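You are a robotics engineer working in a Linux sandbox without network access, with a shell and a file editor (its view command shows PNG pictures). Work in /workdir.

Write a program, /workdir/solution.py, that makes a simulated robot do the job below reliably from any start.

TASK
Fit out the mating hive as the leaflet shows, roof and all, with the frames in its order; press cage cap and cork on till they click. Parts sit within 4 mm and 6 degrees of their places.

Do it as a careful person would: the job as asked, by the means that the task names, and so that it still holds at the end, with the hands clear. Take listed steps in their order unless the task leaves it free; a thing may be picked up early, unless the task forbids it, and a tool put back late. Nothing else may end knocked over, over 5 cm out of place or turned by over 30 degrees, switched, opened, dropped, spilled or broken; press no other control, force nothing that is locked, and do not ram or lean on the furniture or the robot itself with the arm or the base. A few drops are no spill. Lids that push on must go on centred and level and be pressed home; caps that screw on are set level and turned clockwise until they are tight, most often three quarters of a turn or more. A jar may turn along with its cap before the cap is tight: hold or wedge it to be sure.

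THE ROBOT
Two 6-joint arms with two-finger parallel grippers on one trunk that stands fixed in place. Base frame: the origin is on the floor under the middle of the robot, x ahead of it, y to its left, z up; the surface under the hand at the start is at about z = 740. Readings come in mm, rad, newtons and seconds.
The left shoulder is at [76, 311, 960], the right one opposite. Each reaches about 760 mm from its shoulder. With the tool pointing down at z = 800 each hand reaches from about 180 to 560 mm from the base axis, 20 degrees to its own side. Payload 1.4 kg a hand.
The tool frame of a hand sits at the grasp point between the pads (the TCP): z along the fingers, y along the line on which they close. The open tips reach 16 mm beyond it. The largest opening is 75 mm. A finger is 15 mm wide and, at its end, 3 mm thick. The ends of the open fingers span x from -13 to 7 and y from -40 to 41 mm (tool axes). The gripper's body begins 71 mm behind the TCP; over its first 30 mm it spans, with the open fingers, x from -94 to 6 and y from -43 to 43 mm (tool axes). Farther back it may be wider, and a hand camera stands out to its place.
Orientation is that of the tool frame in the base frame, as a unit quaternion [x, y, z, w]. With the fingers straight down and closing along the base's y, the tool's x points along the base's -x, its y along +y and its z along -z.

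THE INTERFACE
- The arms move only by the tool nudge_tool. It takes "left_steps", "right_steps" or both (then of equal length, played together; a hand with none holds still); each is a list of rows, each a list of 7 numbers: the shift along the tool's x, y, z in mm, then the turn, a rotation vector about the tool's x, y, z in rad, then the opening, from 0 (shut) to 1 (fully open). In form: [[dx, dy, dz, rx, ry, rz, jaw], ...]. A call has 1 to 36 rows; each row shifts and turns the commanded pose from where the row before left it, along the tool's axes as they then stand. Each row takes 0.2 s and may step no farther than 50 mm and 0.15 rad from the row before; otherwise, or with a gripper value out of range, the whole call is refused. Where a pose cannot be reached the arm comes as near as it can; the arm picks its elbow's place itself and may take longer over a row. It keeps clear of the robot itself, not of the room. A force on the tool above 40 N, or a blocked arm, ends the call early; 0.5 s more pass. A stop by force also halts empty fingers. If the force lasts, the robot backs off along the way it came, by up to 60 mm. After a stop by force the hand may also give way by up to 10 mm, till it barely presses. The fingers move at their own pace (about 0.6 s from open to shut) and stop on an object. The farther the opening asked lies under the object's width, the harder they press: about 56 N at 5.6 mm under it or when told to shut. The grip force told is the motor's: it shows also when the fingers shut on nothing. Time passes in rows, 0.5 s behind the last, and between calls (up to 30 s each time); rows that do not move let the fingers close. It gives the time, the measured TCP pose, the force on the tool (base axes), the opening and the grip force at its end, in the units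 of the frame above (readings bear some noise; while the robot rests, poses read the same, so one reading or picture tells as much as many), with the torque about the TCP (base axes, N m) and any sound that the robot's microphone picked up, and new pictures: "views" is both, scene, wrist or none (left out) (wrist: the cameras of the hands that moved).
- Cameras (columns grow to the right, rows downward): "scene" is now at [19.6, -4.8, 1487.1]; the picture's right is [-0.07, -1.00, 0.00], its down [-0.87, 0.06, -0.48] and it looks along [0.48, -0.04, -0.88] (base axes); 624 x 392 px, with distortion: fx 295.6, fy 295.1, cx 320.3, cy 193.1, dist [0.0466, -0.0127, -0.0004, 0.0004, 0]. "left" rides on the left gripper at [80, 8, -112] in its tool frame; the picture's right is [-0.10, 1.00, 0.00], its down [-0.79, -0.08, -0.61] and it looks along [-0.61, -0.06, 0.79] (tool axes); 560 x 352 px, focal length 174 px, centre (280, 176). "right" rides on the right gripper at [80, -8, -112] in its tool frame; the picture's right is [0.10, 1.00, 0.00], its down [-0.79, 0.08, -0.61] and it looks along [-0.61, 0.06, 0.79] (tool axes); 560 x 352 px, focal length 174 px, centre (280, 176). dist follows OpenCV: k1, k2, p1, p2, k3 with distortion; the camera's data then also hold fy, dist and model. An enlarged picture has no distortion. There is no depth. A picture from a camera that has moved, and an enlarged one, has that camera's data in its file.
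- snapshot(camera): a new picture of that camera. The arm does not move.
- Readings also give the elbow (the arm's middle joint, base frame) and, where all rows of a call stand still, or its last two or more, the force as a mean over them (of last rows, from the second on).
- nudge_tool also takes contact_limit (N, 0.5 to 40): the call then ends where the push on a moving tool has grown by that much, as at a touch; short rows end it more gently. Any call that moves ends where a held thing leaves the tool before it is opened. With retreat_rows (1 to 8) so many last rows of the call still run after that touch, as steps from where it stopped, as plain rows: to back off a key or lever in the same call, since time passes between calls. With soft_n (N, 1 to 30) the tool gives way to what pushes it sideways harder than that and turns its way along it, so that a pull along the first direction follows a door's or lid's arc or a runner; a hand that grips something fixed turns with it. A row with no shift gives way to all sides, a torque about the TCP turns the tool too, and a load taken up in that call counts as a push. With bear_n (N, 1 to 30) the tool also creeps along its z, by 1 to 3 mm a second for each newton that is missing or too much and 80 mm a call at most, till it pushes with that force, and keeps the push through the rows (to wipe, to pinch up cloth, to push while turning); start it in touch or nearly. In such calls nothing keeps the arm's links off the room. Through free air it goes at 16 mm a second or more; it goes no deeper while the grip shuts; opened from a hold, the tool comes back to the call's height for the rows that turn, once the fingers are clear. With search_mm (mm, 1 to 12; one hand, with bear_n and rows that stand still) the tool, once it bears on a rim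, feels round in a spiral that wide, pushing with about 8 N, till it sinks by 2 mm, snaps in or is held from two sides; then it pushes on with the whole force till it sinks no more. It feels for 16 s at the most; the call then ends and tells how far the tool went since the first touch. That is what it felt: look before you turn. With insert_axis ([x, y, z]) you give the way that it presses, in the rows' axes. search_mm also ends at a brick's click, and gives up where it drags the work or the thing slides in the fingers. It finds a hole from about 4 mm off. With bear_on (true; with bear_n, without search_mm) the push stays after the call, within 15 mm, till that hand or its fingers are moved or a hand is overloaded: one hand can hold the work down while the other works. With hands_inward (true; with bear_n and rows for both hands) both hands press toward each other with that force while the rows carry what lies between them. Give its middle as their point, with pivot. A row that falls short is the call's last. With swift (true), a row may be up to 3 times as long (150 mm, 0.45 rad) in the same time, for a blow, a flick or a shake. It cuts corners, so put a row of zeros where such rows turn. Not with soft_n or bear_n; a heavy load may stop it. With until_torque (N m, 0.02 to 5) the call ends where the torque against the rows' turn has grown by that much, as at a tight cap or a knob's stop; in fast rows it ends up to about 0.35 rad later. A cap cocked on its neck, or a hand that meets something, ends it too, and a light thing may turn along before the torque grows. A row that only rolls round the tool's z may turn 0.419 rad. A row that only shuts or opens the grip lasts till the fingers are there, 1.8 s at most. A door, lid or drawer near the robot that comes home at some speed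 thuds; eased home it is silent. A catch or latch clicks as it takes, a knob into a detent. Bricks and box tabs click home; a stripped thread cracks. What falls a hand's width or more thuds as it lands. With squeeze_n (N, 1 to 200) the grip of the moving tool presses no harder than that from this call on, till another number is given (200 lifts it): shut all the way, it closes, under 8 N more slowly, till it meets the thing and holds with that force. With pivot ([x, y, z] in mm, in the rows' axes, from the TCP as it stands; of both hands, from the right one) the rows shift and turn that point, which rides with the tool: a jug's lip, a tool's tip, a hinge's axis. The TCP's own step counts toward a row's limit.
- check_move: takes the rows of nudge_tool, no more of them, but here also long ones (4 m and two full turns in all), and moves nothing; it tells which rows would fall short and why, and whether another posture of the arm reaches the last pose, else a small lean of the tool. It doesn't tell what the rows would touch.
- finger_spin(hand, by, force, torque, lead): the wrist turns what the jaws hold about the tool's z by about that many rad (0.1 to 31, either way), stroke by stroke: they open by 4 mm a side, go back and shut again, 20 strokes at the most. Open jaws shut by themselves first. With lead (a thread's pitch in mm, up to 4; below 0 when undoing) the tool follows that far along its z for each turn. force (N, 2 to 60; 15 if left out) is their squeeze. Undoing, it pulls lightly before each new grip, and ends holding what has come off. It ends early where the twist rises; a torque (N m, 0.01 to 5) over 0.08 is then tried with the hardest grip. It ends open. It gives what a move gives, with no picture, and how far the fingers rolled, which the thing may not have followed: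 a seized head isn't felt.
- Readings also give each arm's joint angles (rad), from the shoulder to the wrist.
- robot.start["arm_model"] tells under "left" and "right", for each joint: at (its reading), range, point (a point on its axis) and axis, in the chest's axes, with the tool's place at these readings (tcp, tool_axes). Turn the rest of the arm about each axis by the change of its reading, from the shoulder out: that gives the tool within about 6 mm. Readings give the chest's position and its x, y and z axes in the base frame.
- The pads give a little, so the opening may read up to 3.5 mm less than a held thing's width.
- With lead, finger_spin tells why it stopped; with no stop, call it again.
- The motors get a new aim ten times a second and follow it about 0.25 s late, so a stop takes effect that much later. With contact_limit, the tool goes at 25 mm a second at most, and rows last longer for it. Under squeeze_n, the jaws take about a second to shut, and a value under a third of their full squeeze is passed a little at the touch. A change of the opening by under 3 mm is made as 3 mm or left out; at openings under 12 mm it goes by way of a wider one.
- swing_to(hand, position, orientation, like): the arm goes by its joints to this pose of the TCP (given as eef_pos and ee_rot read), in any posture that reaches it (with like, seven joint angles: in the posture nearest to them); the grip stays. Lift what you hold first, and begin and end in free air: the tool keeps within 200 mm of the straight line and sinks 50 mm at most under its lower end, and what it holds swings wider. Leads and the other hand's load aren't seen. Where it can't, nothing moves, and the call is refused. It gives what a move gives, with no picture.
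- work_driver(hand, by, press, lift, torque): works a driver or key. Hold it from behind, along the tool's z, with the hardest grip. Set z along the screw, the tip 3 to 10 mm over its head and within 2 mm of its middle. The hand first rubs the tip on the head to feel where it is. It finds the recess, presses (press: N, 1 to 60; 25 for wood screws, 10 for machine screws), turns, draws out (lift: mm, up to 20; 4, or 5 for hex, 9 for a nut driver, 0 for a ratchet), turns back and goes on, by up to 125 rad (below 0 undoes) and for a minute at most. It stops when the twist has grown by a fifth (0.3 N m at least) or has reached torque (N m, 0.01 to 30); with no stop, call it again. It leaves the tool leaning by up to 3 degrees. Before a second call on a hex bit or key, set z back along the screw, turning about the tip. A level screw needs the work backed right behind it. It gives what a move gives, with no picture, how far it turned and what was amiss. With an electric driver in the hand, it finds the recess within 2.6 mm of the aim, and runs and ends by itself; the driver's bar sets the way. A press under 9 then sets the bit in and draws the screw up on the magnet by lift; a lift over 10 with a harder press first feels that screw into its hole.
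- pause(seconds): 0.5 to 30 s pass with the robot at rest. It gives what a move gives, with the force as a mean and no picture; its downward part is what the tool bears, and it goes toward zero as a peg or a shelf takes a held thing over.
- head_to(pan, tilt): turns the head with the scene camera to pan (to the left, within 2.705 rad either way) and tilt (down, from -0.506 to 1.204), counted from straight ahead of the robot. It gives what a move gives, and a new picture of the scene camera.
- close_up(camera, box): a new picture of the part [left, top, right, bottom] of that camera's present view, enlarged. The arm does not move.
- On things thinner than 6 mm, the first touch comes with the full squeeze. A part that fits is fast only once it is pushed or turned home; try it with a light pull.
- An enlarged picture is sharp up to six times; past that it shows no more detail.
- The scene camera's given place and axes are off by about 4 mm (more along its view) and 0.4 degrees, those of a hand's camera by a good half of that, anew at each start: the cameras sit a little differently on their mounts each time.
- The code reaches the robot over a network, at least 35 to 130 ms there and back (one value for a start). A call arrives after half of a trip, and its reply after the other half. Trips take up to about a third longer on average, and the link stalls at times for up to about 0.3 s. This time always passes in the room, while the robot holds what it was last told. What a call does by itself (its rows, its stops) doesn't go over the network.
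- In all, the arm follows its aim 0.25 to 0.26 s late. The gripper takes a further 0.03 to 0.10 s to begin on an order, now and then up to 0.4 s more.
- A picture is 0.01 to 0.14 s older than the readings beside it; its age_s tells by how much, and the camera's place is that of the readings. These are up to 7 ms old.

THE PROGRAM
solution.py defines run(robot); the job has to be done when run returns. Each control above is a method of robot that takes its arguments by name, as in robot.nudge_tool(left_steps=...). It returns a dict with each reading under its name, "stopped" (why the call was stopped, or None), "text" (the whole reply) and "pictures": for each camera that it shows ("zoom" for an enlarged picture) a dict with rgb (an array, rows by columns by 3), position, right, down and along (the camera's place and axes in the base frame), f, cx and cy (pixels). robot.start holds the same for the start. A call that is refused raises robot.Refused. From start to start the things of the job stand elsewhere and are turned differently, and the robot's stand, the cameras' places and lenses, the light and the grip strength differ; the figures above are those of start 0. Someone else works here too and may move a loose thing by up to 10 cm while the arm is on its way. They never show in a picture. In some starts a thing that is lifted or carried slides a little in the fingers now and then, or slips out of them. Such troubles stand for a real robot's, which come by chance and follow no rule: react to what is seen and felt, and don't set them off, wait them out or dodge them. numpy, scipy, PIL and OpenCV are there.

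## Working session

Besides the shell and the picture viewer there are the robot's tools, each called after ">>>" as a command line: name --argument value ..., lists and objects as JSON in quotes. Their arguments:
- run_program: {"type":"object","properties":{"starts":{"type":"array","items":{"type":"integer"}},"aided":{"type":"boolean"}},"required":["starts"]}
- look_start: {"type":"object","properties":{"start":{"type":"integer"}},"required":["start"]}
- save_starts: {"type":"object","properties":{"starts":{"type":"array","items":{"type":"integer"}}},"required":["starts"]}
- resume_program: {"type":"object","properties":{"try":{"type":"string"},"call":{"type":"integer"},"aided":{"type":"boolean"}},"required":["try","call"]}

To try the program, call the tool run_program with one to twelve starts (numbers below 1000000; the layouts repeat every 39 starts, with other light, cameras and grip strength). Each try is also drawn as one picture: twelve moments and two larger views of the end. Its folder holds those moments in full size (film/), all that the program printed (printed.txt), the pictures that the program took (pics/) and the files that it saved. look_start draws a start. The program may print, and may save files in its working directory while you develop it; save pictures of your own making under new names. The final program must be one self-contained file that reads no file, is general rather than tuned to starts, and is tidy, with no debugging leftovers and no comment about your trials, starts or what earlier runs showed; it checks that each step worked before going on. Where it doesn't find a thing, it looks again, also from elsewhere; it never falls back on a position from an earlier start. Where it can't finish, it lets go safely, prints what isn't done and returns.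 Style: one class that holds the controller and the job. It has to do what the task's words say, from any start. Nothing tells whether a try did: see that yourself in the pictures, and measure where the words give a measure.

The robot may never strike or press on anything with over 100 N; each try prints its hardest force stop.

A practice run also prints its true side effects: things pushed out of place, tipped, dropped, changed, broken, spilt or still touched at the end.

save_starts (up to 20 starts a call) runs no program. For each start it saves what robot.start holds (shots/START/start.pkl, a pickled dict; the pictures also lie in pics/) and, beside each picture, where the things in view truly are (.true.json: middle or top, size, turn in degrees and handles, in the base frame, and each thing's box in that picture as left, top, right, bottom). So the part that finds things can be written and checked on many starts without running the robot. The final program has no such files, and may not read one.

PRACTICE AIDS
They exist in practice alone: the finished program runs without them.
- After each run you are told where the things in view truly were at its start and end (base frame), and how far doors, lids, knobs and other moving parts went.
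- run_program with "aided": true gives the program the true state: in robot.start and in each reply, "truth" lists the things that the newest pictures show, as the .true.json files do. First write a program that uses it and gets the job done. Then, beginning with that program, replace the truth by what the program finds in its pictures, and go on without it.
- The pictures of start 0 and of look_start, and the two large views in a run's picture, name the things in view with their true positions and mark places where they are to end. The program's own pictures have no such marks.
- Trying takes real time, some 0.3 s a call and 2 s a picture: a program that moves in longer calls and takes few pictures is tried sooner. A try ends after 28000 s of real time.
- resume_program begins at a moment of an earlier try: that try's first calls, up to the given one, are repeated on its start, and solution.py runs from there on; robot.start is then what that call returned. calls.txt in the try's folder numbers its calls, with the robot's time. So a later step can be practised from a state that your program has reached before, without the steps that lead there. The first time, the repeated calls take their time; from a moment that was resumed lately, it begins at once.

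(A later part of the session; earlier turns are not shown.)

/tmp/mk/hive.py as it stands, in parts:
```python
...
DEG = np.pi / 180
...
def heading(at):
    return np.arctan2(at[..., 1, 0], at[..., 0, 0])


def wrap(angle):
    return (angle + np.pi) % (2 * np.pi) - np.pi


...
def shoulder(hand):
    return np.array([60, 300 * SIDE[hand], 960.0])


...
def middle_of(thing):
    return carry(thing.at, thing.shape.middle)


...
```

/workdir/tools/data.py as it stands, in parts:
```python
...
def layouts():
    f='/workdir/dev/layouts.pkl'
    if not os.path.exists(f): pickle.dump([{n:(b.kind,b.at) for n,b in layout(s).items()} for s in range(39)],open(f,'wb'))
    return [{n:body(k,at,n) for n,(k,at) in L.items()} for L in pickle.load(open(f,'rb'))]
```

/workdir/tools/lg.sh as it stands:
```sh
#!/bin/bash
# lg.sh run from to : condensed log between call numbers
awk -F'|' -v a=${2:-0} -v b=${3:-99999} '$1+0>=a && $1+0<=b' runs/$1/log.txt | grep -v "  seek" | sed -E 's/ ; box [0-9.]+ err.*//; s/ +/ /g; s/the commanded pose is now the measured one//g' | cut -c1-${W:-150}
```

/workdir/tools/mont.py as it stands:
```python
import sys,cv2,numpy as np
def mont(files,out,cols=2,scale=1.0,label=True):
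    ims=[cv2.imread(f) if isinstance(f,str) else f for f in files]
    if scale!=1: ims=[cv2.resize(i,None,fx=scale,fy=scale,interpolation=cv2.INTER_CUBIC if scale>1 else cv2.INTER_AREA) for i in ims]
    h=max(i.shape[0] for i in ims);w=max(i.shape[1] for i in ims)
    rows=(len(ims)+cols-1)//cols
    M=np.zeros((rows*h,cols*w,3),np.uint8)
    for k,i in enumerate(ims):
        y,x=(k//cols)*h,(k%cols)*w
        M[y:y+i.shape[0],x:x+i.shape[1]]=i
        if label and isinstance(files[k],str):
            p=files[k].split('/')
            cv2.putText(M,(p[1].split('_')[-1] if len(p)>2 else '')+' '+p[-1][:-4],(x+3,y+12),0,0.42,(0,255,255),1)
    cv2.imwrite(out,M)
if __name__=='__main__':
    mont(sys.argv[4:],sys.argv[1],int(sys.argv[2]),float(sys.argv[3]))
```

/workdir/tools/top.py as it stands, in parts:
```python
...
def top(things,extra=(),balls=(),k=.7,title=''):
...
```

```bash
cd /workdir; W=170 tools/lg.sh 027_start7 195 420
```

```text
196|406 look l [1.3 -1.3 0] 0.61 landi 0.62 err[0.8 -13 0]
198|408 settle 2.7>1.1/1
199|408 look l [0.4 -1.9 0.4] 0.57 landi 0.58 err[1.4 -13.1 0]
200|409 settle 2.2>1.3/1
203|414 settle 3.3>1.2/1
204|415 opening 13.0
209|428 look l [-1.2 2.9 -0.8] grip[0 -6 -1 -2 0 0] 0.54 landi 0.52 rel[0.3 -1.9 -0.4] tilt 3/2 TRUE[-3.5 -149.5 17.5] y-1
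215|436 settle 5.2>0.7/4
217|436 look l [2.3 1.1 -0.2] grip[0 1 0 1 0 0] 0.55 landi 0.48 rel[-0.3 -1.2 0] tilt 1/0 TRUE[-3.5 -124 6.5] y0
222|441 settle 2.6>2.4/5
224|441 look l [0.1 0.1 -0.6] grip[0 0 0 0 0 0] 0.57 landi 0.47 rel[-0.6 -1.7 -0.7] TRUE[-1.4 -121.9 8.5] y-1
228|445 settle 1.7>0.6/4
230|445 look l [0.9 0.7 0] grip[0 0 0 0 0 0] 0.55 landi 0.49 rel[0 -0.9 -0.1] TRUE[-2.8 -124.7 6.5] y0
235|450 settle 1.6>0.8/5
243|459 feed True [-0.5 1.7 -0.4 -0.7 -0.4 -0.3] [-6 8 5]
244|460 press [3.1 -2.8 1.5 -0.4 -0.5 0.1] [-6 7 4] 
249|464 look l [-3 1.4 -0.8] 0.41 landi 0.39 rel[-0.7 -3.3 -0.1] tilt 2/0 TRUE[-0.7 -80.2 6.5] y0
252|477 look r [-6.8 -2.8 -2.2] 0.53 
254|477 look r [-1.4 1.1 -0.8] 0.44 landi 0.50 rel[-0.5 3 -0.1] tilt 2/0 TRUE[-0.7 -80.2 6.5] y0
254|477 RESULT landing board False [-0.7 3.3 0] [0 0 0.2]
254|477 PINCH landing board right cost 2.1 open [40 40] tool [0 -33 32] z [1 -1 -10] at [391 -44 759]
256|480 look r [-3.2 1.1 -1.1] 0.62 landi 0.38 rel[-1.4 0.1 -0.1] tilt 2/0 TRUE[-0.7 -80.2 6.5] y0
257|480 refind landing board 0.11 [0 0 0 0 0 0] rel[-1.4 0.1 -0.1] tilt 2/0 TRUE[-0.7 -80.2 6.5] y0
259|483 look r [0.2 -0.2 -2.2] 0.53 landi 0.55 rel[-1.1 7.1 -0.1] tilt 2/0 TRUE[-0.7 -80.2 6.5] y0
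260|484 settle 8.2>1.4/1
263|488 settle 2.4>0.5/1
264|490 opening 13.0
267|492 look r [-0.6 -2.4 -1.3] grip[2 8 -2 -1 0 0] 0.64 landi 0.68 rel[-0.6 -0.3 2] tilt 1/1 TRUE[1.5 -131.1 4.5] y-1
272|497 settle 3.8>1.6/5
274|497 look r [-1.6 1 0] grip[0 0 0 0 1 0] 0.62 landi 0.64 rel[-1.5 -0.1 1.9] tilt 1/1 TRUE[0.7 -127.5 3.5] y0
279|502 settle 2.1>2.3/5
281|502 look r [0.4 -1.1 -1] grip[0 0 0 0 0 0] 0.59 landi 0.54 rel[-0.8 -0.7 1.8] TRUE[2.1 -123.3 1.5] y0
286|508 settle 3.6>1.4/5
291|513 feed False [-24.4 29.2 -2.5 1.1 0.7 0.1] [1 12 -1]
294|516 settle 3.4>2.0/1
296|516 look r [-0.6 -0.7 -0.1] grip[0 0 0 0 0 0] 0.58 landi 0.59 rel[-1.2 -0.5 1.5] tilt 2/1 TRUE[2.1 -126.1 3.5] y0
297|517 settle 2.8>0.8/1
299|517 look r [-0.2 0.5 0.1] grip[0 0 0 0 0 0] 0.59 landi 0.55 rel[-0.7 -1.1 1.8] tilt 1/1 TRUE[0.7 -123.3 4.5] y1
303|521 feed False [-26.7 27.6 -0.8 0.9 0.7 -0.2] [-4 0 0]
306|524 settle 4.2>2.3/1
308|524 look r [0 -0.1 0.1] grip[0 0 0 0 0 0] 0.58 landi 0.58 rel[-1.2 -1.5 1.9] tilt 1/1 TRUE[2.8 -125.4 4.5] y1
310|527 settle 2.5>1.0/2
312|527 look r [-0.6 0.5 0] grip[0 0 0 0 0 0] 0.59 landi 0.57 rel[-1.5 -1.3 1.6] tilt 1/0 TRUE[2.1 -123.3 6.5] y1
316|531 feed False [-26.4 28.2 0.4 0.1 -0.1 0.5] [-3 0 2]
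320|533 look r [0.9 -0.3 0.6] grip[0 0 0 0 0 0] 0.58 landi 0.54 rel[-1 -0.7 1.9] tilt 1/0 TRUE[2.8 -122.6 5.5] y1
325|538 settle 2.5>1.4/5
327|538 look r [-1.3 -0.1 -1] grip[0 0 0 0 0 0] 0.60 landi 0.62 rel[-0.3 -1.2 2.6] tilt 1/1 TRUE[2.1 -126.1 1.5] y1
329|540 settle 2.5>0.7/2
331|540 look r [-0.2 0.1 -0.2] grip[0 0 0 0 0 0] 0.58 landi 0.55 rel[-0.8 -1.4 2] tilt 1/0 TRUE[2.1 -123.3 3.5] y1
335|545 feed False [-26.3 27.7 -1.5 0.7 0.9 -0.4] [-2 4 0]
338|548 settle 7.2>1.9/1
340|548 look r [-0.3 -0.2 -0.1] grip[0 0 0 0 0 0] 0.59 landi 0.60 rel[-0.6 -1.6 1.4] tilt 2/1 TRUE[-1.4 -125.5 5.5] y1
345|553 settle 1.7>1.3/5
347|553 look r [-0.2 0.3 0] grip[0 0 0 0 0 0] 0.61 landi 0.60 rel[-0.8 -1.3 1.9] tilt 2/1 TRUE[-1.4 -125.5 5.5] y0
349|555 settle 1.6>0.9/2
351|555 look r [-1.2 1.4 0.6] grip[0 0 0 0 0 0] 0.60 landi 0.58 rel[-0.8 -0.8 2] tilt 2/1 TRUE[-1.4 -125.5 5.5] y0
354|559 settle 1.5>0.5/3
358|562 feed False [-27.7 29.4 -0.8 0.7 0.6 -0.2] [-4 3 1]
361|565 settle 2.8>2.4/1
363|565 look r [1 -1.2 -0.6] grip[0 0 0 0 0 0] 0.58 landi 0.53 rel[-1.1 -1.5 2.8] TRUE[4.9 -123.2 3.5] y0
367|570 settle 3.0>1.0/4
369|570 look r [-0.3 -0.2 -0.2] grip[0 0 0 0 0 0] 0.59 landi 0.55 rel[-1 -0.6 2.5] tilt 1/1 TRUE[3.5 -124.7 4.5] y1
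373|574 feed False [-27.2 27.8 -1.4 -0.1 1 -0.1] [-2 4 0]
376|577 settle 6.0>1.4/1
378|577 look r [-0.4 -0.2 -0.3] grip[0 0 0 0 0 0] 0.60 landi 0.58 rel[-0.7 -1.4 2.2] tilt 1/1 TRUE[2.1 -124.7 1.5] y1
380|579 settle 2.0>0.8/2
382|579 look r [0 -0.2 0.1] grip[0 0 0 0 0 0] 0.60 landi 0.56 rel[-0.8 -1.6 1.9] tilt 1/0 TRUE[0.7 -123.3 2.5] y1
386|583 feed False [-25.8 29.1 0.2 0.2 0.4 -0.2] [-2 5 0]
392|589 settle 5.5>2.5/4
394|589 look r [-0.4 0.2 -1] grip[0 0 0 0 0 0] 0.60 landi 0.56 rel[-0.2 -1.4 1.1] tilt 1/0 TRUE[0.7 -123.3 4.5] y0
395|591 settle 3.4>1.0/1
397|591 look r [0.2 -0.2 0.2] grip[0 0 0 0 0 0] 0.60 landi 0.57 rel[-1.3 -1.1 2.7] tilt 2/0 TRUE[0 -124 6.5] y0
401|595 feed False [-25.5 29.1 0.5 0.2 0.3 0] [-1 4 0]
401|595 TROUBLE the landing board doesn't go in
406|606 SURVEY
413|606 PINCH landing board right cost 9.8 open [40 40] tool [0 -33 32] z [1 -1 -10] at [362 -13 761]
415|614 look r [-1.8 -0.8 0.1] 0.64 landi 0.51 rel[-0.9 0.2 7.6] TRUE[-1.5 -119.8 0.5] y1
417|617 settle 3.5>1.1/1
418|617 look r [-0.8 -0.9 4] 0.72 landi 0.73 rel[-0.4 1.2 7.6] TRUE[-1.5 -119.8 0.5] y1
```

```bash
cd /workdir; W=150 tools/lg.sh 027_start7 978 1110
```

```text
978|1148 look l [-0.1 0.2 -1.6] 0.44 guard 0.39 rel[0.5 0.3 -0.5] tilt 1/0 TRUE[0.2 -82.1 26.5] y0
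978|1148 RESULT guard True [0.6 -0.8 0] [0 0 0]
978|1148 PINCH foundation frame left cost 9.1 open [34 28] tool [0 8 98] z [6 1 -8] at [440 238 797]
980|1152 look l [-2.6 -0.9 0.4] 0.52 found 0.65 err[-2.2 -7.9 0]
982|1155 settle 9.1>1.4/1
983|1155 look l [0.1 0.5 2.4] 0.61 found 0.73 err[-2 -7.6 0]
984|1156 settle 3.2>0.8/1
987|1160 settle 7.1>0.8/1
988|1161 opening 17.8
992|1169 look l [3.2 1.3 -0.4] grip[0 0 1 0 0 0] 0.55 found 0.49 rel[-0.6 1.3 0] tilt 1/1 TRUE[-86.4 2.5 147.4] y1
998|1176 settle 5.2>1.9/4
1000|1176 look l [0.5 -0.3 -1.2] grip[0 0 0 0 0 0] 0.55 found 0.49 rel[-1 1.2 1] TRUE[-80 0.5 140.4] y0
1005|1182 settle 2.3>5.4/5
1007|1182 look l [-0.2 -0.7 -0.1] grip[0 0 0 0 0 0] 0.55 found 0.49 rel[-1.3 1.6 0.4] tilt 1/1 TRUE[-77.8 -4.4 133.4] y0
1012|1188 settle 4.8>5.3/5
1014|1188 look l [1 0.7 1.2] grip[0 0 0 0 0 0] 0.55 found 0.49 rel[-0.7 1.6 -0.6] tilt 1/1 TRUE[-80.7 2.6 148.4] y0
1016|1190 settle 6.2>1.2/2
1027|1202 feed True [-0.6 0.3 -1.4 0.2 0.4 -0.1] [7 -5 1]
1029|1202 look l [-0.4 -1 1.9] grip[0 0 0 0 0 0] 0.55 found 0.54 rel[-1.2 0.2 0.1] TRUE[-77.9 -0.2 55.5] y0
1034|1207 settle 1.3>1.8/5
1036|1207 look l [0 1.4 -0.2] grip[0 0 0 0 0 0] 0.55 found 0.54 rel[-0.6 0.5 0.9] tilt 1/1 TRUE[-80.6 -3.1 51.5] y0
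1041|1212 settle 2.9>0.7/5
1043|1212 look l [-0.5 -0.7 -0.7] grip[0 0 0 0 0 0] 0.55 found 0.54 rel[-0.8 -0.3 0.4] tilt 1/0 TRUE[-77.9 -0.2 53.5] y0
1047|1217 settle 1.7>0.8/4
1053|1223 feed True [-1.5 0 1.1 0.2 0.4 -0.2] [1 0 2]
1054|1224 press [-1.4 -0.8 -1.2 0 0.2 -0.2] [-2 1 7] 
1059|1228 look l [0.2 0.2 -2.7] 0.56 found 0.56 rel[-1.1 0.7 -0.5] TRUE[-79.3 -0.2 37.5] y0
1059|1228 RESULT foundation frame True [-0.2 0.4 0] [0 0 -0.2]
1059|1228 PINCH brood frame left cost 8.3 open [45 28] tool [0 6 95] z [6 1 -8] at [435 279 797]
1061|1232 look l [-3.7 -2.4 -1.2] 0.54 brood 0.64 err[-1.7 -7.8 0]
1063|1235 settle 6.3>0.7/1
1064|1235 look l [0.5 0.3 1.7] 0.57 brood 0.71 err[-1.2 -7.8 0]
1065|1236 settle 1.7>0.9/1
1068|1241 settle 5.2>1.2/1
1069|1242 opening 18.5
1073|1250 look l [4 2.6 -2.2] grip[0 1 1 0 0 0] 0.54 brood 0.48 rel[-0.7 1.5 -1.2] tilt 1/1 TRUE[-53.1 -1.9 145.4] y0
1077|1255 settle 4.0>0.9/2
1079|1255 look l [-0.8 -0.8 -1.5] grip[0 -1 0 0 0 0] 0.54 brood 0.53 rel[-0.6 1.3 0.7] tilt 1/1 TRUE[-44.6 -1.7 139.4] y0
1090|1268 feed True [-1.6 -0.2 0.4 0.4 -0.3 0] [-3 3 1]
1092|1268 look l [0.4 0.4 0.8] grip[1 -1 0 0 -1 0] 0.54 brood 0.53 rel[0.3 0.3 0] tilt 1/0 TRUE[-44.6 -1.7 56.5] y0
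1093|1269 settle 2.0>1.0/1
1095|1269 look l [-0.4 -0.3 -0.3] grip[0 0 0 0 0 0] 0.54 brood 0.54 rel[0.1 -0.1 0] tilt 1/0 TRUE[-45.3 -1 55.5] y0
1101|1276 feed True [1.2 -0.7 5 -0.2 -0.3 0] [-2 2 1]
1102|1277 press [-1.7 0 -4.3 0.4 0.4 -0.1] [-5 4 4] 
1107|1280 look l [-0.3 -1.1 -2.3] 0.57 brood 0.62 rel[-0.8 0.3 -0.5] TRUE[-45.3 0.4 37.5] y0
1107|1280 RESULT brood frame True [-0.3 0.7 0] [0 0 -0.3]
1107|1280 PINCH second brood frame left cost 7.8 open [34 34] tool [0 8 98] z [6 1 -8] at [449 159 797]
1109|1284 look l [-2.6 -2.1 0.2] 0.47 secon 0.63 err[-2.8 -8 0]
```

```bash
cd /workdir; cat tools/mock.py; cat tools/all.sh; cut -c1-230 /tmp/m.txt; grep -l search_mm -r dev tools runs/*/*.py 2>/dev/null | head
```

```text
"planning-only run of the whole job with ideal arms"
from data import *
import traceback
START=pickle.load(open('/workdir/shots/0/start.pkl','rb'))
GROUNDS=pickle.load(open('/workdir/dev/grounds.pkl','rb'))
class Fake: start=START
class Mock(HiveFitter):
    def __init__(s,k,verbose=False):
        W=layouts()[k]
        super().__init__(Fake); s.things=W; s.ground=GROUNDS[k]
        for a in s.arms.values(): a.q=a.aim=solve(a.hand,PARKING[a.hand])[0]; a.parked=True
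        s.ev=[]; s.v=verbose; s.rows=0; s.nl=0; s.width=0; s.target=None
    def say(s,t):
        s.ev.append(t)
        if s.v: print('  ',t,flush=True)
    def survey(s): return True
    def relax(s,arm): pass
    def drive(s,arm,path,speed,loads=None):
        P=paced(arm.hand,np.r_[[arm.q],path],speed); s.rows+=len(P)+4; T=forward(arm.hand,P)
        balls=np.concatenate([carry_balls(T,hand_balls(arm.hand,arm.opening)),arm_balls(arm.hand,P)[:,3:]],1)
        for o in s.obstacles(arm.held,s.target):
            g=gaps(balls,[o]).min()
            if g<-.5: s.say('HIT(%s %.0f)'%(o.name,g))
        if over_table(balls).min()<-2: s.say('HIT(table %.0f)'%over_table(balls).min())
        arm.q=arm.aim=P[-1]; arm.parked=False; arm.opening=arm.jaw if arm.jaw else arm.opening
        s.follow(arm,arm.grip)
    def settle(s,arm,goal,point,weights,within,tries=5):
        q,r=solve(arm.hand,goal)
        if r<0: s.say('UNREACH')
        arm.q=q; s.rows+=10
        if arm.held: arm.held.at=tool_of(arm)@arm.grip
    def set_jaws(s,arm,o): arm.jaw=min(o,75); arm.opening=arm.jaw or s.width-1; s.rows+=5
    def press(s,*a): s.heard='snap'; s.rows+=20
    def look(s,arm,*a,**k): s.nl+=1; return Record(borne={n:(1,100) for n in s.things},views=[])
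    def pinch(s,thing,move): s.width=move.width; s.target=thing; return super().pinch(thing,move)
    def drag(s,thing,route): s.say('drag(%s)'%thing.name[:5]); super().drag(thing,route)
    def shove(s,thing,st): s.say('%s(%s,%s%.0f,%.0f)'%('draw' if st.bearing else 'shove',thing.name[:5],st.hand[0],np.linalg.norm(st.shift),diff(thing.at,st.poses[0,-1])[5])); s.target=thing; s.arms[st.hand].opening=0; super().shove(thing,st)
    def move_to_stop(s,thing,m): s.say('stop(%s,%s%.0f)'%(thing.name[:5],m.hand[0],m.cost)); super().move_to_stop(thing,m)
    def insert(s,arm,part,way,gates,engaged):
        s.say('%s:%s%.0f'%(part.name[:3],arm.hand[0],arm.origin.cost)); super().insert(arm,part,way,gates,engaged); s.eng=engaged
    def look_over(s,parts): return True
    def feed(s,arm,at,point,lag=0): s.glide(arm,[at@inverse(arm.grip)],5); return True
    def inspect(s,part,arm=None):
        th=s.things[part.name]; seat=s.things[part.base].at@part.seat
        if part.name!='guard' or s.eng:
            c=seat@likenesses(part.kind); th.at=c[np.linalg.norm(turn_of(c@inverse(th.at)),axis=1).argmin()]
        return s.sits_right(part)
    def persist(s,action):
        for _ in range(20):
            try:
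                if action(): return True
            except RuntimeError as e: s.say('FAIL(%s)'%e); return False
        s.say('FAIL(loop)')
def failed(k):
    m=Mock(k,True)
    for n,(kind,at,base) in pickle.load(open('/tmp/f/%d.pkl'%k,'rb')).items(): m.things[n].at,m.things[n].base=at,base
    return m
if __name__=='__main__':
    import io,contextlib
    for k in map(int,sys.argv[1:]):
        t=time.time(); m=Mock(k,not os.environ.get('QUIET'))
        try:
            with contextlib.redirect_stdout(sys.stdout if m.v else io.StringIO()): m.run()
        except Exception: m.say(traceback.format_exc())
        if any('FAIL' in e for e in m.ev):
            from top import top
            os.makedirs('/tmp/f',exist_ok=True); pickle.dump({n:(t.kind,t.at,t.base) for n,t in m.things.items()},open('/tmp/f/%d.pkl'%k,'wb'))
            cv2.imwrite('/tmp/f/%d.png'%k,top(m.things.values(),k=.42,title='%d %s'%(k,m.ev[-1][:60])))
        print(k,'%.0fs sim%.0f looks%d'%(time.time()-t,m.rows*.2,m.nl),' '.join(m.ev),flush=True)
#!/bin/bash
# all.sh script out starts...
export OMP_NUM_THREADS=1; s=$1; o=$2; shift 2; rm -f $o
echo "$@" | tr ' ' '\n' | xargs -P 2 -I{} sh -c "QUIET=1 python3 /workdir/tools/$s {} >> $o 2>&1"
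sort -n $o -o $o
0 105s sim269 looks28 stop(cork,r2) draw(landi,l80,-0) shove(guard,l60,33) drag(box) stop(feede,l3) draw(landi,l100,0) stop(landi,l4) lan:l13 drag(box) FAIL(no hand can bring the guard to its place)
1 144s sim267 looks31 stop(float,l4) drag(box) draw(landi,r100,0) drag(box) stop(cap,r9) HIT(box -12) stop(landi,r10) stop(landi,r5) lan:r8 drag(box) FAIL(no hand can bring the guard to its place)
2 124s sim904 looks97 stop(cork,r4) draw(guard,l20,0) stop(float,l4) drag(box) shove(guard,l40,15) drag(box) stop(landi,l2) lan:l12 shove(guard,l60,-34) shove(guard,l40,-18) stop(guard,l5) gua:l8 gua:r2 fou:l12 bro:l13 sec:l10 hon
3 52s sim808 looks86 stop(float,l5) stop(cap,r4) drag(box) stop(landi,l8) lan:r5 draw(guard,l20,-0) stop(feede,l1) gua:l5 gua:r3 fou:l6 bro:l6 sec:l6 hon:l7 fee:l3 flo:l3 cro:r3 cag:l7 stop(cork,r3) cor:l5 cap:r5 roo:r3
4 142s sim307 looks32 stop(feede,r2) stop(cap,r3) stop(cork,l2) stop(cage,l7) stop(cage,r2) shove(guard,l40,13) shove(guard,l20,2) shove(guard,l20,3) drag(box) drag(box) FAIL(no hand can bring the landing board to its place)
5 228s sim504 looks55 stop(feede,r1) shove(guard,l60,-38) draw(guard,l80,0) shove(guard,l40,-15) stop(float,l3) drag(box) drag(box) stop(landi,l10) stop(landi,l5) lan:l11 draw(guard,l80,-0) shove(guard,l60,-32) draw(guard,l20,0) s
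6 167s sim1237 looks132 stop(float,l3) draw(landi,l40,-0) drag(box) stop(feede,l2) stop(feede,r2) drag(box) stop(guard,r13) stop(guard,r11) stop(guard,r11) drag(box) draw(landi,l80,-0) draw(landi,l20,-0) draw(landi,l40,-0) draw(la
7 79s sim948 looks103 stop(float,l2) draw(landi,l40,-0) stop(cage,l9) shove(guard,l40,12) draw(guard,l80,0) draw(guard,l120,0) drag(box) drag(box) stop(landi,l5) lan:l14 shove(guard,l60,34) stop(guard,l14) gua:l9 gua:r2 fou:l7 bro
8 85s sim899 looks92 draw(landi,l100,-0) drag(box) stop(feede,l3) draw(landi,l120,0) draw(landi,l40,0) stop(landi,l9) lan:l14 gua:l11 gua:r3 fou:l12 bro:r10 stop(secon,l2) sec:r5 hon:r13 stop(feede,l4) fee:r6 stop(float,r9) flo:r6
9 28s sim715 looks75 stop(float,l8) stop(cork,r16) HIT(box -3) drag(box) drag(box) lan:l6 gua:l7 gua:l4 fou:l4 bro:l3 sec:l2 hon:l3 fee:l3 flo:l3 cro:r3 cag:l4 cor:r6 cap:r6 roo:r3
10 66s sim155 looks18 stop(cap,r3) HIT(box -2) stop(landi,r4) drag(box) drag(box) lan:r3 FAIL(no hand can bring the guard to its place)
11 30s sim529 looks55 stop(float,l20) drag(box) stop(landi,r3) lan:r2 gua:l6 gua:r2 fou:l3 bro:l3 sec:l3 hon:l4 fee:l5 flo:l4 cro:r4 FAIL(no hand can bring the cage to its place)
12 34s sim180 looks22 stop(float,r4) stop(cap,r3) drag(box) stop(cage,r12) drag(box) FAIL(the left arm finds no way)
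13 72s sim255 looks27 stop(cork,l4) HIT(box -4) shove(guard,l40,22) shove(guard,l20,7) stop(cork,l2) shove(guard,l80,30) drag(box) stop(landi,l13) lan:r4 shove(guard,l20,8) FAIL(no hand can bring the guard to its place)
14 23s sim183 looks19 stop(cork,r1) drag(box) stop(landi,l7) stop(landi,r4) FAIL(the right arm finds no way)
15 90s sim927 looks102 stop(feede,l1) stop(float,l3) shove(guard,l20,6) draw(guard,l60,0) stop(feede,l1) stop(feede,l1) shove(guard,l20,5) drag(box) lan:r10 shove(guard,l20,3) shove(guard,l20,3) shove(guard,l20,5) draw(guard,l80,0
16 78s sim176 looks20 stop(feede,l3) stop(float,r6) stop(float,r5) drag(box) draw(cage,r60,-0) drag(box) FAIL(no hand can bring the landing board to its place)
17 44s sim846 looks87 draw(landi,l20,-0) drag(box) drag(box) draw(landi,l60,0) draw(landi,l60,0) stop(cork,r4) stop(landi,l12) HIT(brood frame -1) lan:l11 gua:l8 gua:r1 fou:l7 bro:l7 sec:l7 hon:l7 stop(feede,r17) fee:r7 flo:r7 cro
18 83s sim915 looks94 stop(float,r3) stop(cork,l1) draw(landi,l20,-0) drag(box) draw(landi,l100,0) draw(landi,l60,0) draw(landi,l100,0) draw(landi,l80,0) draw(landi,l100,0) stop(cap,r4) stop(landi,r14) lan:r7 gua:l8 gua:r2 fou:l7 
19 134s sim311 looks36 stop(float,l4) draw(guard,l80,-0) stop(cork,r2) stop(float,l2) stop(landi,l7) drag(box) drag(box) stop(feede,l1) stop(landi,l7) FAIL(the left arm finds no way)
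20 28s sim758 looks82 stop(float,r3) stop(cork,l6) HIT(box -3) shove(guard,l60,24) drag(box) stop(landi,l2) lan:l5 stop(guard,l12) gua:l5 gua:l4 fou:l4 bro:l3 sec:l3 hon:l4 fee:l4 flo:r8 cro:r4 cag:l4 cor:l3 cap:l5 roo:r3
21 37s sim275 looks28 stop(float,l2) stop(cork,r2) shove(guard,l60,-17) drag(box) stop(landi,l16) stop(landi,l4) lan:l13 drag(box) FAIL(no hand can bring the guard to its place)
22 41s sim784 looks84 stop(float,l3) draw(guard,l100,0) drag(box) stop(landi,l4) stop(landi,l4) lan:l13 stop(guard,l19) gua:l9 gua:l12 fou:l4 bro:l4 sec:l4 hon:l4 fee:l4 flo:l4 cro:r2 cag:l4 cor:r12 cap:r7 draw(roof,r40,-0) roo:r4
23 42s sim733 looks78 stop(float,r4) stop(cap,l3) shove(guard,l100,65) drag(box) lan:l7 stop(guard,l8) gua:l4 gua:l6 fou:l3 bro:l3 sec:l5 hon:l5 fee:l5 flo:r6 cro:r10 cag:l5 cor:l5 cap:l5 roo:r6
24 16s sim791 looks80 stop(cap,l4) HIT(box -3) drag(box) stop(landi,l9) stop(landi,r2) lan:r4 gua:l7 gua:r2 fou:l5 bro:l4 sec:l4 hon:l4 fee:l5 flo:r8 cro:r2 stop(cage,l14) cag:r3 cor:r8 cap:l5 roo:r5
25 23s sim725 looks72 stop(feede,l1) drag(box) stop(float,l2) lan:l15 gua:l19 gua:r1 fou:l13 bro:l12 sec:l12 hon:l12 fee:l7 flo:l8 cro:r3 cag:l7 cor:r7 cap:l9 roo:r3
26 26s sim708 looks74 stop(float,r2) shove(guard,l60,-32) drag(box) stop(landi,r8) lan:r6 gua:l6 gua:r2 fou:l5 bro:l4 sec:l3 hon:l5 fee:l4 flo:r4 cro:r2 cag:l12 cor:l7 cap:r5 roo:r3
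27 65s sim887 looks98 stop(cap,r3) draw(guard,l120,-0) shove(guard,l60,-33) draw(guard,l100,0) drag(box) draw(landi,l40,0) draw(landi,l20,-0) stop(float,l3) stop(landi,l10) stop(landi,l2) lan:l13 shove(guard,l60,-41) gua:l13 gua:r
28 124s sim364 looks38 stop(float,l2) stop(cap,r3) stop(cork,r2) draw(landi,l20,-0) drag(box) draw(guard,l60,0) draw(guard,l20,0) draw(landi,l100,-0) stop(landi,l7) lan:l12 draw(guard,l60,0) shove(guard,l60,-38) drag(box) FAIL(no 
29 17s sim754 looks80 stop(float,r4) drag(box) stop(landi,l7) stop(landi,l4) lan:r7 gua:l8 gua:r1 fou:l7 bro:l10 sec:l7 hon:l8 fee:l11 flo:r3 cro:r2 stop(cage,l3) cag:l6 cor:r3 cap:r8 roo:r3
30 93s sim921 looks102 stop(cork,l2) draw(guard,l40,0) stop(landi,l4) shove(guard,l60,21) shove(guard,l60,37) drag(box) stop(cap,r3) stop(float,r2) stop(landi,l4) lan:l7 shove(guard,l100,26) draw(guard,l20,0) draw(guard,l80,0) sto
31 27s sim902 looks96 stop(float,r11) stop(cap,r3) stop(cork,r4) drag(box) stop(landi,l2) lan:l10 gua:l9 gua:r4 stop(found,l2) fou:l7 stop(brood,l2) bro:r6 stop(secon,l2) sec:r5 stop(honey,l2) hon:r4 fee:l9 flo:r3 cro:r4 cag:l4 co
32 25s sim846 looks91 stop(landi,l2) stop(cork,l1) drag(box) drag(box) stop(landi,l5) stop(landi,r2) lan:r2 stop(guard,l5) gua:l5 gua:r1 fou:l13 bro:l12 sec:l12 stop(honey,l4) hon:l4 fee:l10 flo:r5 cro:r1 cag:l9 cor:l3 cap:r5 roo:
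33 31s sim840 looks85 stop(float,l7) drag(box) drag(box) stop(landi,l5) lan:r9 draw(guard,l60,-0) stop(guard,l10) gua:l4 gua:r1 fou:l4 bro:l3 sec:l6 hon:l4 fee:l3 flo:l4 cro:r5 cag:l4 stop(cork,r8) cor:l5 cap:l13 roo:r3
34 38s sim841 looks90 stop(float,r2) stop(cork,l2) shove(guard,l80,53) stop(cage,l12) drag(box) stop(landi,l14) stop(landi,r2) lan:r2 stop(guard,l7) gua:l6 gua:r2 fou:l5 bro:l3 sec:l4 hon:l5 fee:l6 flo:r4 cro:r1 cag:l4 cor:l3 cap:
35 24s sim698 looks76 stop(float,r3) drag(box) stop(landi,l2) lan:l12 stop(guard,l11) gua:l8 gua:l13 fou:l4 bro:l4 sec:l3 hon:l3 fee:l3 flo:r4 cro:r1 cag:l7 cor:r3 cap:r8 roo:r10
36 113s sim663 looks71 stop(float,r2) stop(cage,l8) drag(box) draw(landi,l40,0) shove(landi,l100,8) draw(landi,r60,-0) stop(landi,r4) lan:r5 stop(cork,r2) drag(box) gua:l16 stop(guard,r11) gua:r11 stop(guard,r11) gua:r11 stop(guar
37 123s sim874 looks96 stop(cork,l2) stop(landi,l2) draw(guard,l20,-0) stop(float,r2) stop(cap,l3) stop(cage,l4) shove(guard,l60,-18) drag(box) lan:l4 stop(guard,l3) gua:l8 gua:l3 stop(found,l2) fou:r7 bro:l9 sec:l4 hon:l4 fee:l5 
38 134s sim525 looks53 stop(cork,r2) draw(landi,l80,0) draw(guard,l60,0) draw(landi,l40,0) drag(box) draw(landi,l80,0) draw(landi,l80,0) draw(landi,l60,0) draw(landi,l60,0) draw(landi,l60,0) draw(landi,l60,0) draw(landi,l80,0) dra
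dev/exp2.py
runs/017_start14/solution.py
runs/017_start20/solution.py
runs/017_start31/solution.py
runs/017_start38/solution.py
```

```bash
cd /workdir; grep -n -B12 -A12 search_mm dev/exp2.py | cut -c1-200 | head -70; cat runs/017_start14/log.txt 2>/dev/null | grep -i -E "search|felt|spiral|sank" | head; cat tools/top.py
```

```text
24-        ch=choose_moves(grasps_of(st.kind),lifting_way(th.at,30),seat_way(st,base.at),lambda:[],d.obstacles(th))
25-        d.say('STEP',st.name,'plan %.1fs'%(time.time()-t))
26-        if not ch: d.say('no plan'); continue
27-        m=ch[0]
28-        try:
29-            d.take(th,m)
30-            gates={'crown board':[(7,0,1.2)],'cage':[(61,0,0.9)],'cork':[(15,0,0.9)],'cap':[(13,0,0.9)],'roof':[(48,0,1.5)]}[st.kind]
31-            a,tool_for=put2(d,th,m,base,gates); d.say('  free F',d.force(a))
32-            if st.kind in('crown board','roof'):
33-                d.glide(a,[tool_for(-2)],4,free=False)
34-            else:
35-                d.glide(a,[tool_for(gates[0][0]-6)],3,free=False); d.say('  F',d.force(a)); d.look(a)
36:                bear(d,a,-Z,10 if st.kind=='cage' else 28,search_mm=5); d.relax(a); d.look(a)
37-                if st.kind=='cage':
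38-                    d.glide(a,[tool_for(-2)],4,free=False); d.say('  F',d.force(a)); d.look(a)
39-            d.let_go(a,m.openings[1]); d.look(a,loose=[th])
40-            d.seated.add(th.name); d.say('  RESULT',min([dd(w,th.at) for w in seat_way(st,base.at)[0]@likenesses(st.kind)],key=lambda e:abs(e[5])))
41-        except RuntimeError as e:
42-            d.say('  TROUBLE',e); a=d.arms[m.hand]; d.let_go(a,m.openings[0])
43-def run(robot): main(robot,job)
54|105   bear 10 {'search_mm': 5} [  1.9  -1.7 -53.7  -0.4  -0.8   1.4] F [-9.1  2.8 12.3] open 39.0
85|164   bear 28 {'search_mm': 5} [ -0.3   3.9  -5.3   2.2 -10.8  -2.8] F [-10.5  -3.1  11.6] open 34.1
109|214   bear 28 {'search_mm': 5} [ 3.4 -0.2 -6.7  1.1 -0.3 -0.6] F [-2.9 -0.1 12. ] open 17.0
from data import *
def top(things,extra=(),balls=(),k=.7,title=''):
    im=np.full((int(760*k),int(1400*k),3),235,np.uint8); P=lambda p:np.c_[(700-p[:,1])*k,(860-p[:,0])*k].round().astype(np.int32)
    col={'yellow':(60,190,210),'wood':(130,180,210),'ply':(150,190,215),'oak':(90,130,170),'dark':(50,60,80),'green':(60,140,40),'white':(255,255,255),'red':(30,30,220),'steel':(150,150,150),'zinc':(160,150,140),'paper':(250,250,250),'lemon':(0,240,240),'orange':(0,130,250),'brown':(30,60,100),'cork':(120,160,200),'comb':(30,80,120),'table':(200,200,255),'black':(0,0,0)}
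    names=list(COLOURS); items=[(carry(t.at,p.corners),col[names[p.paint]]) for t in [*things,*extra] for p in t.shape.pieces]
    for c,co in sorted(items,key=lambda e:e[0][:,2].max()):
        h=cv2.convexHull(P(c)); cv2.fillConvexPoly(im,h,co); cv2.polylines(im,[h],True,(0,0,0),1)
    for b in np.reshape(balls,(-1,4)): cv2.circle(im,tuple(map(int,P(b[None])[0])),max(1,int(b[3]*k)),(255,0,0),1)
    for h in HANDS:
        for r in (520,690): cv2.circle(im,tuple(map(int,P(shoulder(h)[None])[0])),int(r*k),(180,180,180),1)
    cv2.putText(im,title,(5,15),0,.5,(0,0,0)); return im
```

```bash
cd /workdir; python3 -c "
import cv2,numpy as np
ims=[cv2.imread('/tmp/f/%d.png'%k) for k in (0,1,10,13,21,28,4,16,11)]
print(ims[0].shape)
cv2.imwrite('/tmp/m.png',np.vstack([np.hstack(ims[i:i+3]) for i in (0,3,6)]))"
```

```text
(319, 588, 3)
```

View /tmp/m.png

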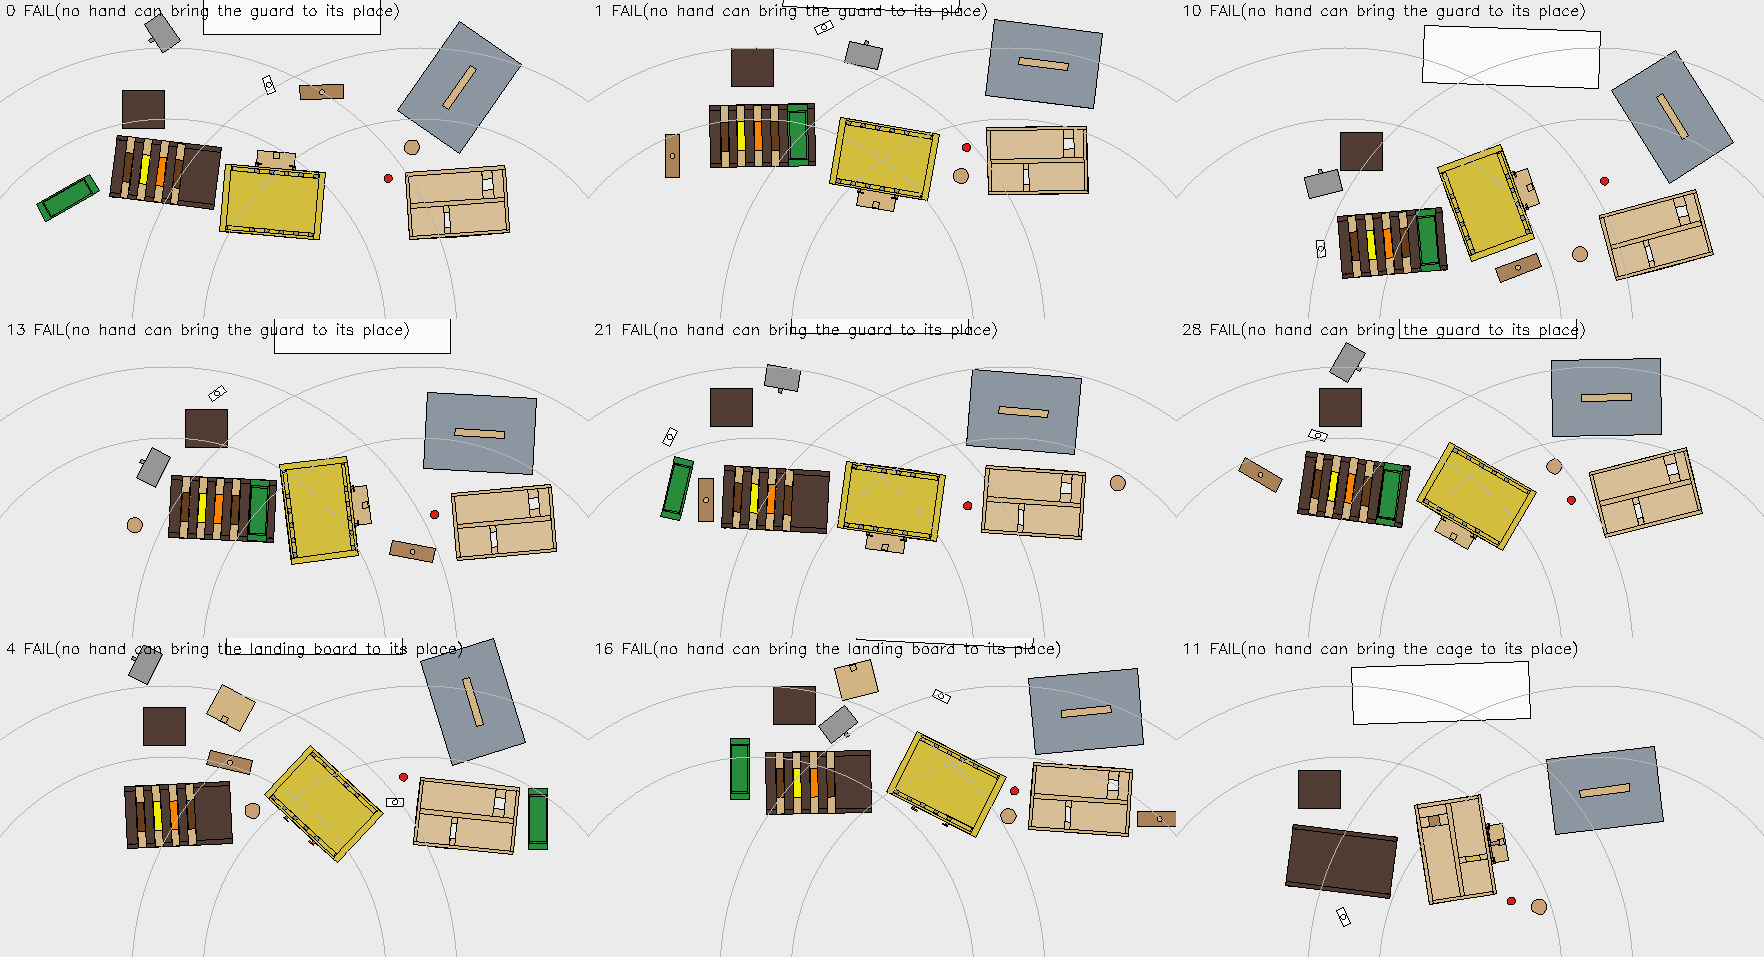

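```bash
cd /workdir/tools; export OMP_NUM_THREADS=1; cat data.py | head -40; python3 - <<'E'
from data import *
from top import top
L=layouts()
ims=[]
for k in range(39):
    W=L[k]; out=[]
    for n in ('guard','landing board'):
        t=W[n]; m=middle_of(t); d=(m-shoulder('left'))[:2]
        v=t.at[:3,2] if n=='guard' else -t.at[:3,1]
        out.append('%s r%.0f (%.0f %.0f) knob%4.0f'%(n[:3],np.linalg.norm(d),m[0],m[1],wrap(np.arctan2(v[1],v[0])-np.arctan2(-d[1],-d[0]))/DEG))
    print(k,' | '.join(out),'| box',middle_of(W['box'])[:2].round(),round(heading(W['box'].at)/DEG))
    ims.append(top(W.values(),k=.3,title=str(k)))
ims.append(ims[0]*0)
cv2.imwrite('/tmp/m.png',np.vstack([np.hstack(ims[i:i+5]) for i in range(0,40,5)]))
E
```

```text
import sys; sys.path[:0]=['/workdir/dev','/workdir/tools']
import pickle,glob,json,time,os
import hive
from hive import *
from mont import mont
np.set_printoptions(precision=2,suppress=True,linewidth=170)
KIND={'hive box':'box','mouse guard':'guard','frame feeder':'feeder','feeder float':'float','queen cage':'cage','cage cap':'cap','feed cork':'cork','hive roof':'roof','frame rack':'rack'}
def true_body(t):
    k=KIND.get(t['name'],t['name'])
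    if k not in SHAPES: return None
    S=SHAPES[k]; R=spin(Z,t['yaw']*DEG)@spin(X,t['tilt']*DEG if k=='guard' else 0)
    at=pose(t['centre'])@R@pose(-S.middle)
    if k=='leaflet': return body(k,pose(np.r_[t['centre'][:2],740])@spin(Z,t['yaw']*DEG)@pose([0,-3.5,0],[-26.8*DEG,0,0]))
    if t['tilt']==0: at[2,3]=t['foot_top_z'][0]
    elif k=='guard' and t['tilt']==60: at[2,3]-=carry(at,S.hull)[:,2].min()-740
    return body(k,at)
def true_bodies(lists):
    out=[]
    for L in lists:
        for t in L or []:
            b=true_body(t)
            if b is None: continue
            if any(o.kind==b.kind and (b.kind!='brood frame' or np.linalg.norm(o.at[:3,3]-b.at[:3,3])<15) for o in out): continue
            if any(o.kind==b.kind for o in out): b.name+=' 2'
            out.append(b)
    return out
def shots_truth(s): return [json.load(open(f))['things'] for f in glob.glob(f'/workdir/shots/{s%39}/pics/*.true.json')]
def load_pic(f):
    p={k:(np.array(v) if isinstance(v,list) else v) for k,v in json.load(open(f[:-4]+'.json')).items()}; p['rgb']=cv2.imread(f)[...,::-1].copy(); return p
SETS={int(d.split('start')[1]):d for d in sorted(glob.glob('/workdir/runs/010_*')+glob.glob('/workdir/runs/013_*'))}
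def load(s):
    d=SETS[s]; f=d+'/data.pkl'; D=pickle.load(open(f,'rb')) if os.path.exists(f) else dict(wrist=[],scene=dict(truth=[]))
    D['mosaic']=stitch([load_pic(d+'/pics/%03d_zoom.png'%k) for k in range(4,10)])
    D['bodies']=true_bodies([D['scene']['truth']]+shots_truth(s)+[w[2]['truth'] for w in D['wrist']]+[D.get('leaf',{}).get('truth')])
    return D
def read(r,h):
    return pose(r[h+'_eef_pos'],Rotation.from_quat(r[h+'_ee_rot']).as_rotvec())
def diff(A,B): return np.r_[B[:3,3]-A[:3,3],turn_of(B@inverse(A))/DEG]
def draw(v,bodies,wanted=None,k=1,col=(255,255,0),crop=None):
    im=cv2.resize(v.image[...,::-1].clip(0,255).astype(np.uint8),None,fx=k,fy=k,interpolation=cv2.INTER_CUBIC)
0 gua r702 (760 351) knob -93 | lan r560 (617 245) knob -94 | box [496.  12.] -83
1 gua r721 (734 44) knob-171 | lan r770 (732 -75) knob-149 | box [578. -44.] -88
2 gua r614 (607 22) knob  42 | lan r512 (561 196) knob  11 | box [469. -38.] -89
3 gua r423 (459 441) knob-105 | lan r502 (550 191) knob 145 | box [470. -21.] -21
4 gua r715 (770 388) knob-142 | lan r651 (694 152) knob -16 | box [609. -92.] 59
5 gua r483 (541 258) knob-159 | lan r629 (680 192) knob 166 | box [577. -67.] 95
6 gua r742 (739 1) knob  90 | lan r653 (691 130) knob -76 | box [ 528. -114.] -92
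7 gua r725 (785 297) knob-126 | lan r630 (669 138) knob  29 | box [ 550. -111.] -16
8 gua r629 (689 296) knob  42 | lan r686 (674 -7) knob 114 | box [ 501. -165.] -83
9 gua r490 (516 478) knob -45 | lan r423 (477 230) knob-167 | box [409.   9.] -100
10 gua r371 (428 351) knob-174 | lan r604 (566 -30) knob 102 | box [383. -87.] -94
11 gua r546 (567 98) knob -55 | lan r628 (559 -82) knob  42 | box [393.  -4.] -87
12 gua r716 (757 136) knob -26 | lan r583 (616 123) knob -53 | box [543. -74.] -98
13 gua r473 (533 321) knob 172 | lan r660 (645 -6) knob  60 | box [ 441. -139.] -89
14 gua r592 (647 226) knob  54 | lan r575 (568 31) knob 147 | box [ 476. -210.] -9
15 gua r691 (750 344) knob-137 | lan r602 (595 25) knob 100 | box [365. -79.] -3
16 gua r623 (651 102) knob  58 | lan r740 (761 62) knob-147 | box [ 568. -132.] -93
17 gua r432 (470 436) knob -72 | lan r617 (658 148) knob -87 | box [464. -40.] 95
18 gua r677 (730 394) knob -15 | lan r587 (634 175) knob 157 | box [588. -62.] -95
19 gua r437 (495 257) knob  20 | lan r603 (660 238) knob  84 | box [508.  60.] 166
20 gua r458 (428 572) knob-148 | lan r485 (545 288) knob  82 | box [436.  50.] -90
21 gua r609 (667 252) knob  12 | lan r656 (696 138) knob 106 | box [608. -37.] 166
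22 gua r626 (665 462) knob 118 | lan r524 (578 219) knob  55 | box [489. -10.] -86
23 gua r649 (688 463) knob-128 | lan r415 (473 256) knob-178 | box [463.  30.] -15
24 gua r376 (391 479) knob-123 | lan r534 (581 183) knob -28 | box [443. -44.] -98
25 gua r348 (378 441) knob -37 | lan r499 (549 201) knob -82 | box [490. -87.] 171
26 gua r576 (627 197) knob  98 | lan r678 (631 -66) knob   3 | box [450. -59.] -94
27 gua r604 (639 472) knob 164 | lan r652 (706 215) knob  92 | box [627.  30.] -174
28 gua r738 (798 279) knob  99 | lan r622 (673 192) knob -63 | box [620. -50.] 156
29 gua r679 (739 319) knob  -5 | lan r567 (582 79) knob-153 | box [434. -48.] -90
30 gua r660 (720 292) knob-151 | lan r557 (612 228) knob  16 | box [543.  36.] 16
31 gua r574 (634 291) knob   7 | lan r520 (555 140) knob   9 | box [386. -28.] -91
32 gua r370 (410 421) knob 179 | lan r459 (472 98) knob 156 | box [ 342. -104.] 177
33 gua r562 (620 257) knob -57 | lan r523 (564 159) knob -58 | box [445. -66.] -165
34 gua r583 (643 315) knob-115 | lan r510 (533 109) knob-148 | box [ 451. -108.] -90
35 gua r633 (674 452) knob -71 | lan r521 (581 279) knob -52 | box [424.  59.] -95
36 gua r646 (700 215) knob -28 | lan r681 (657 -27) knob -78 | box [487. -81.] -87
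37 gua r436 (464 136) knob -74 | lan r506 (560 224) knob   5 | box [514. -51.] 174
38 gua r527 (561 137) knob -97 | lan r675 (680 33) knob 112 | box [ 485. -100.] -90
```

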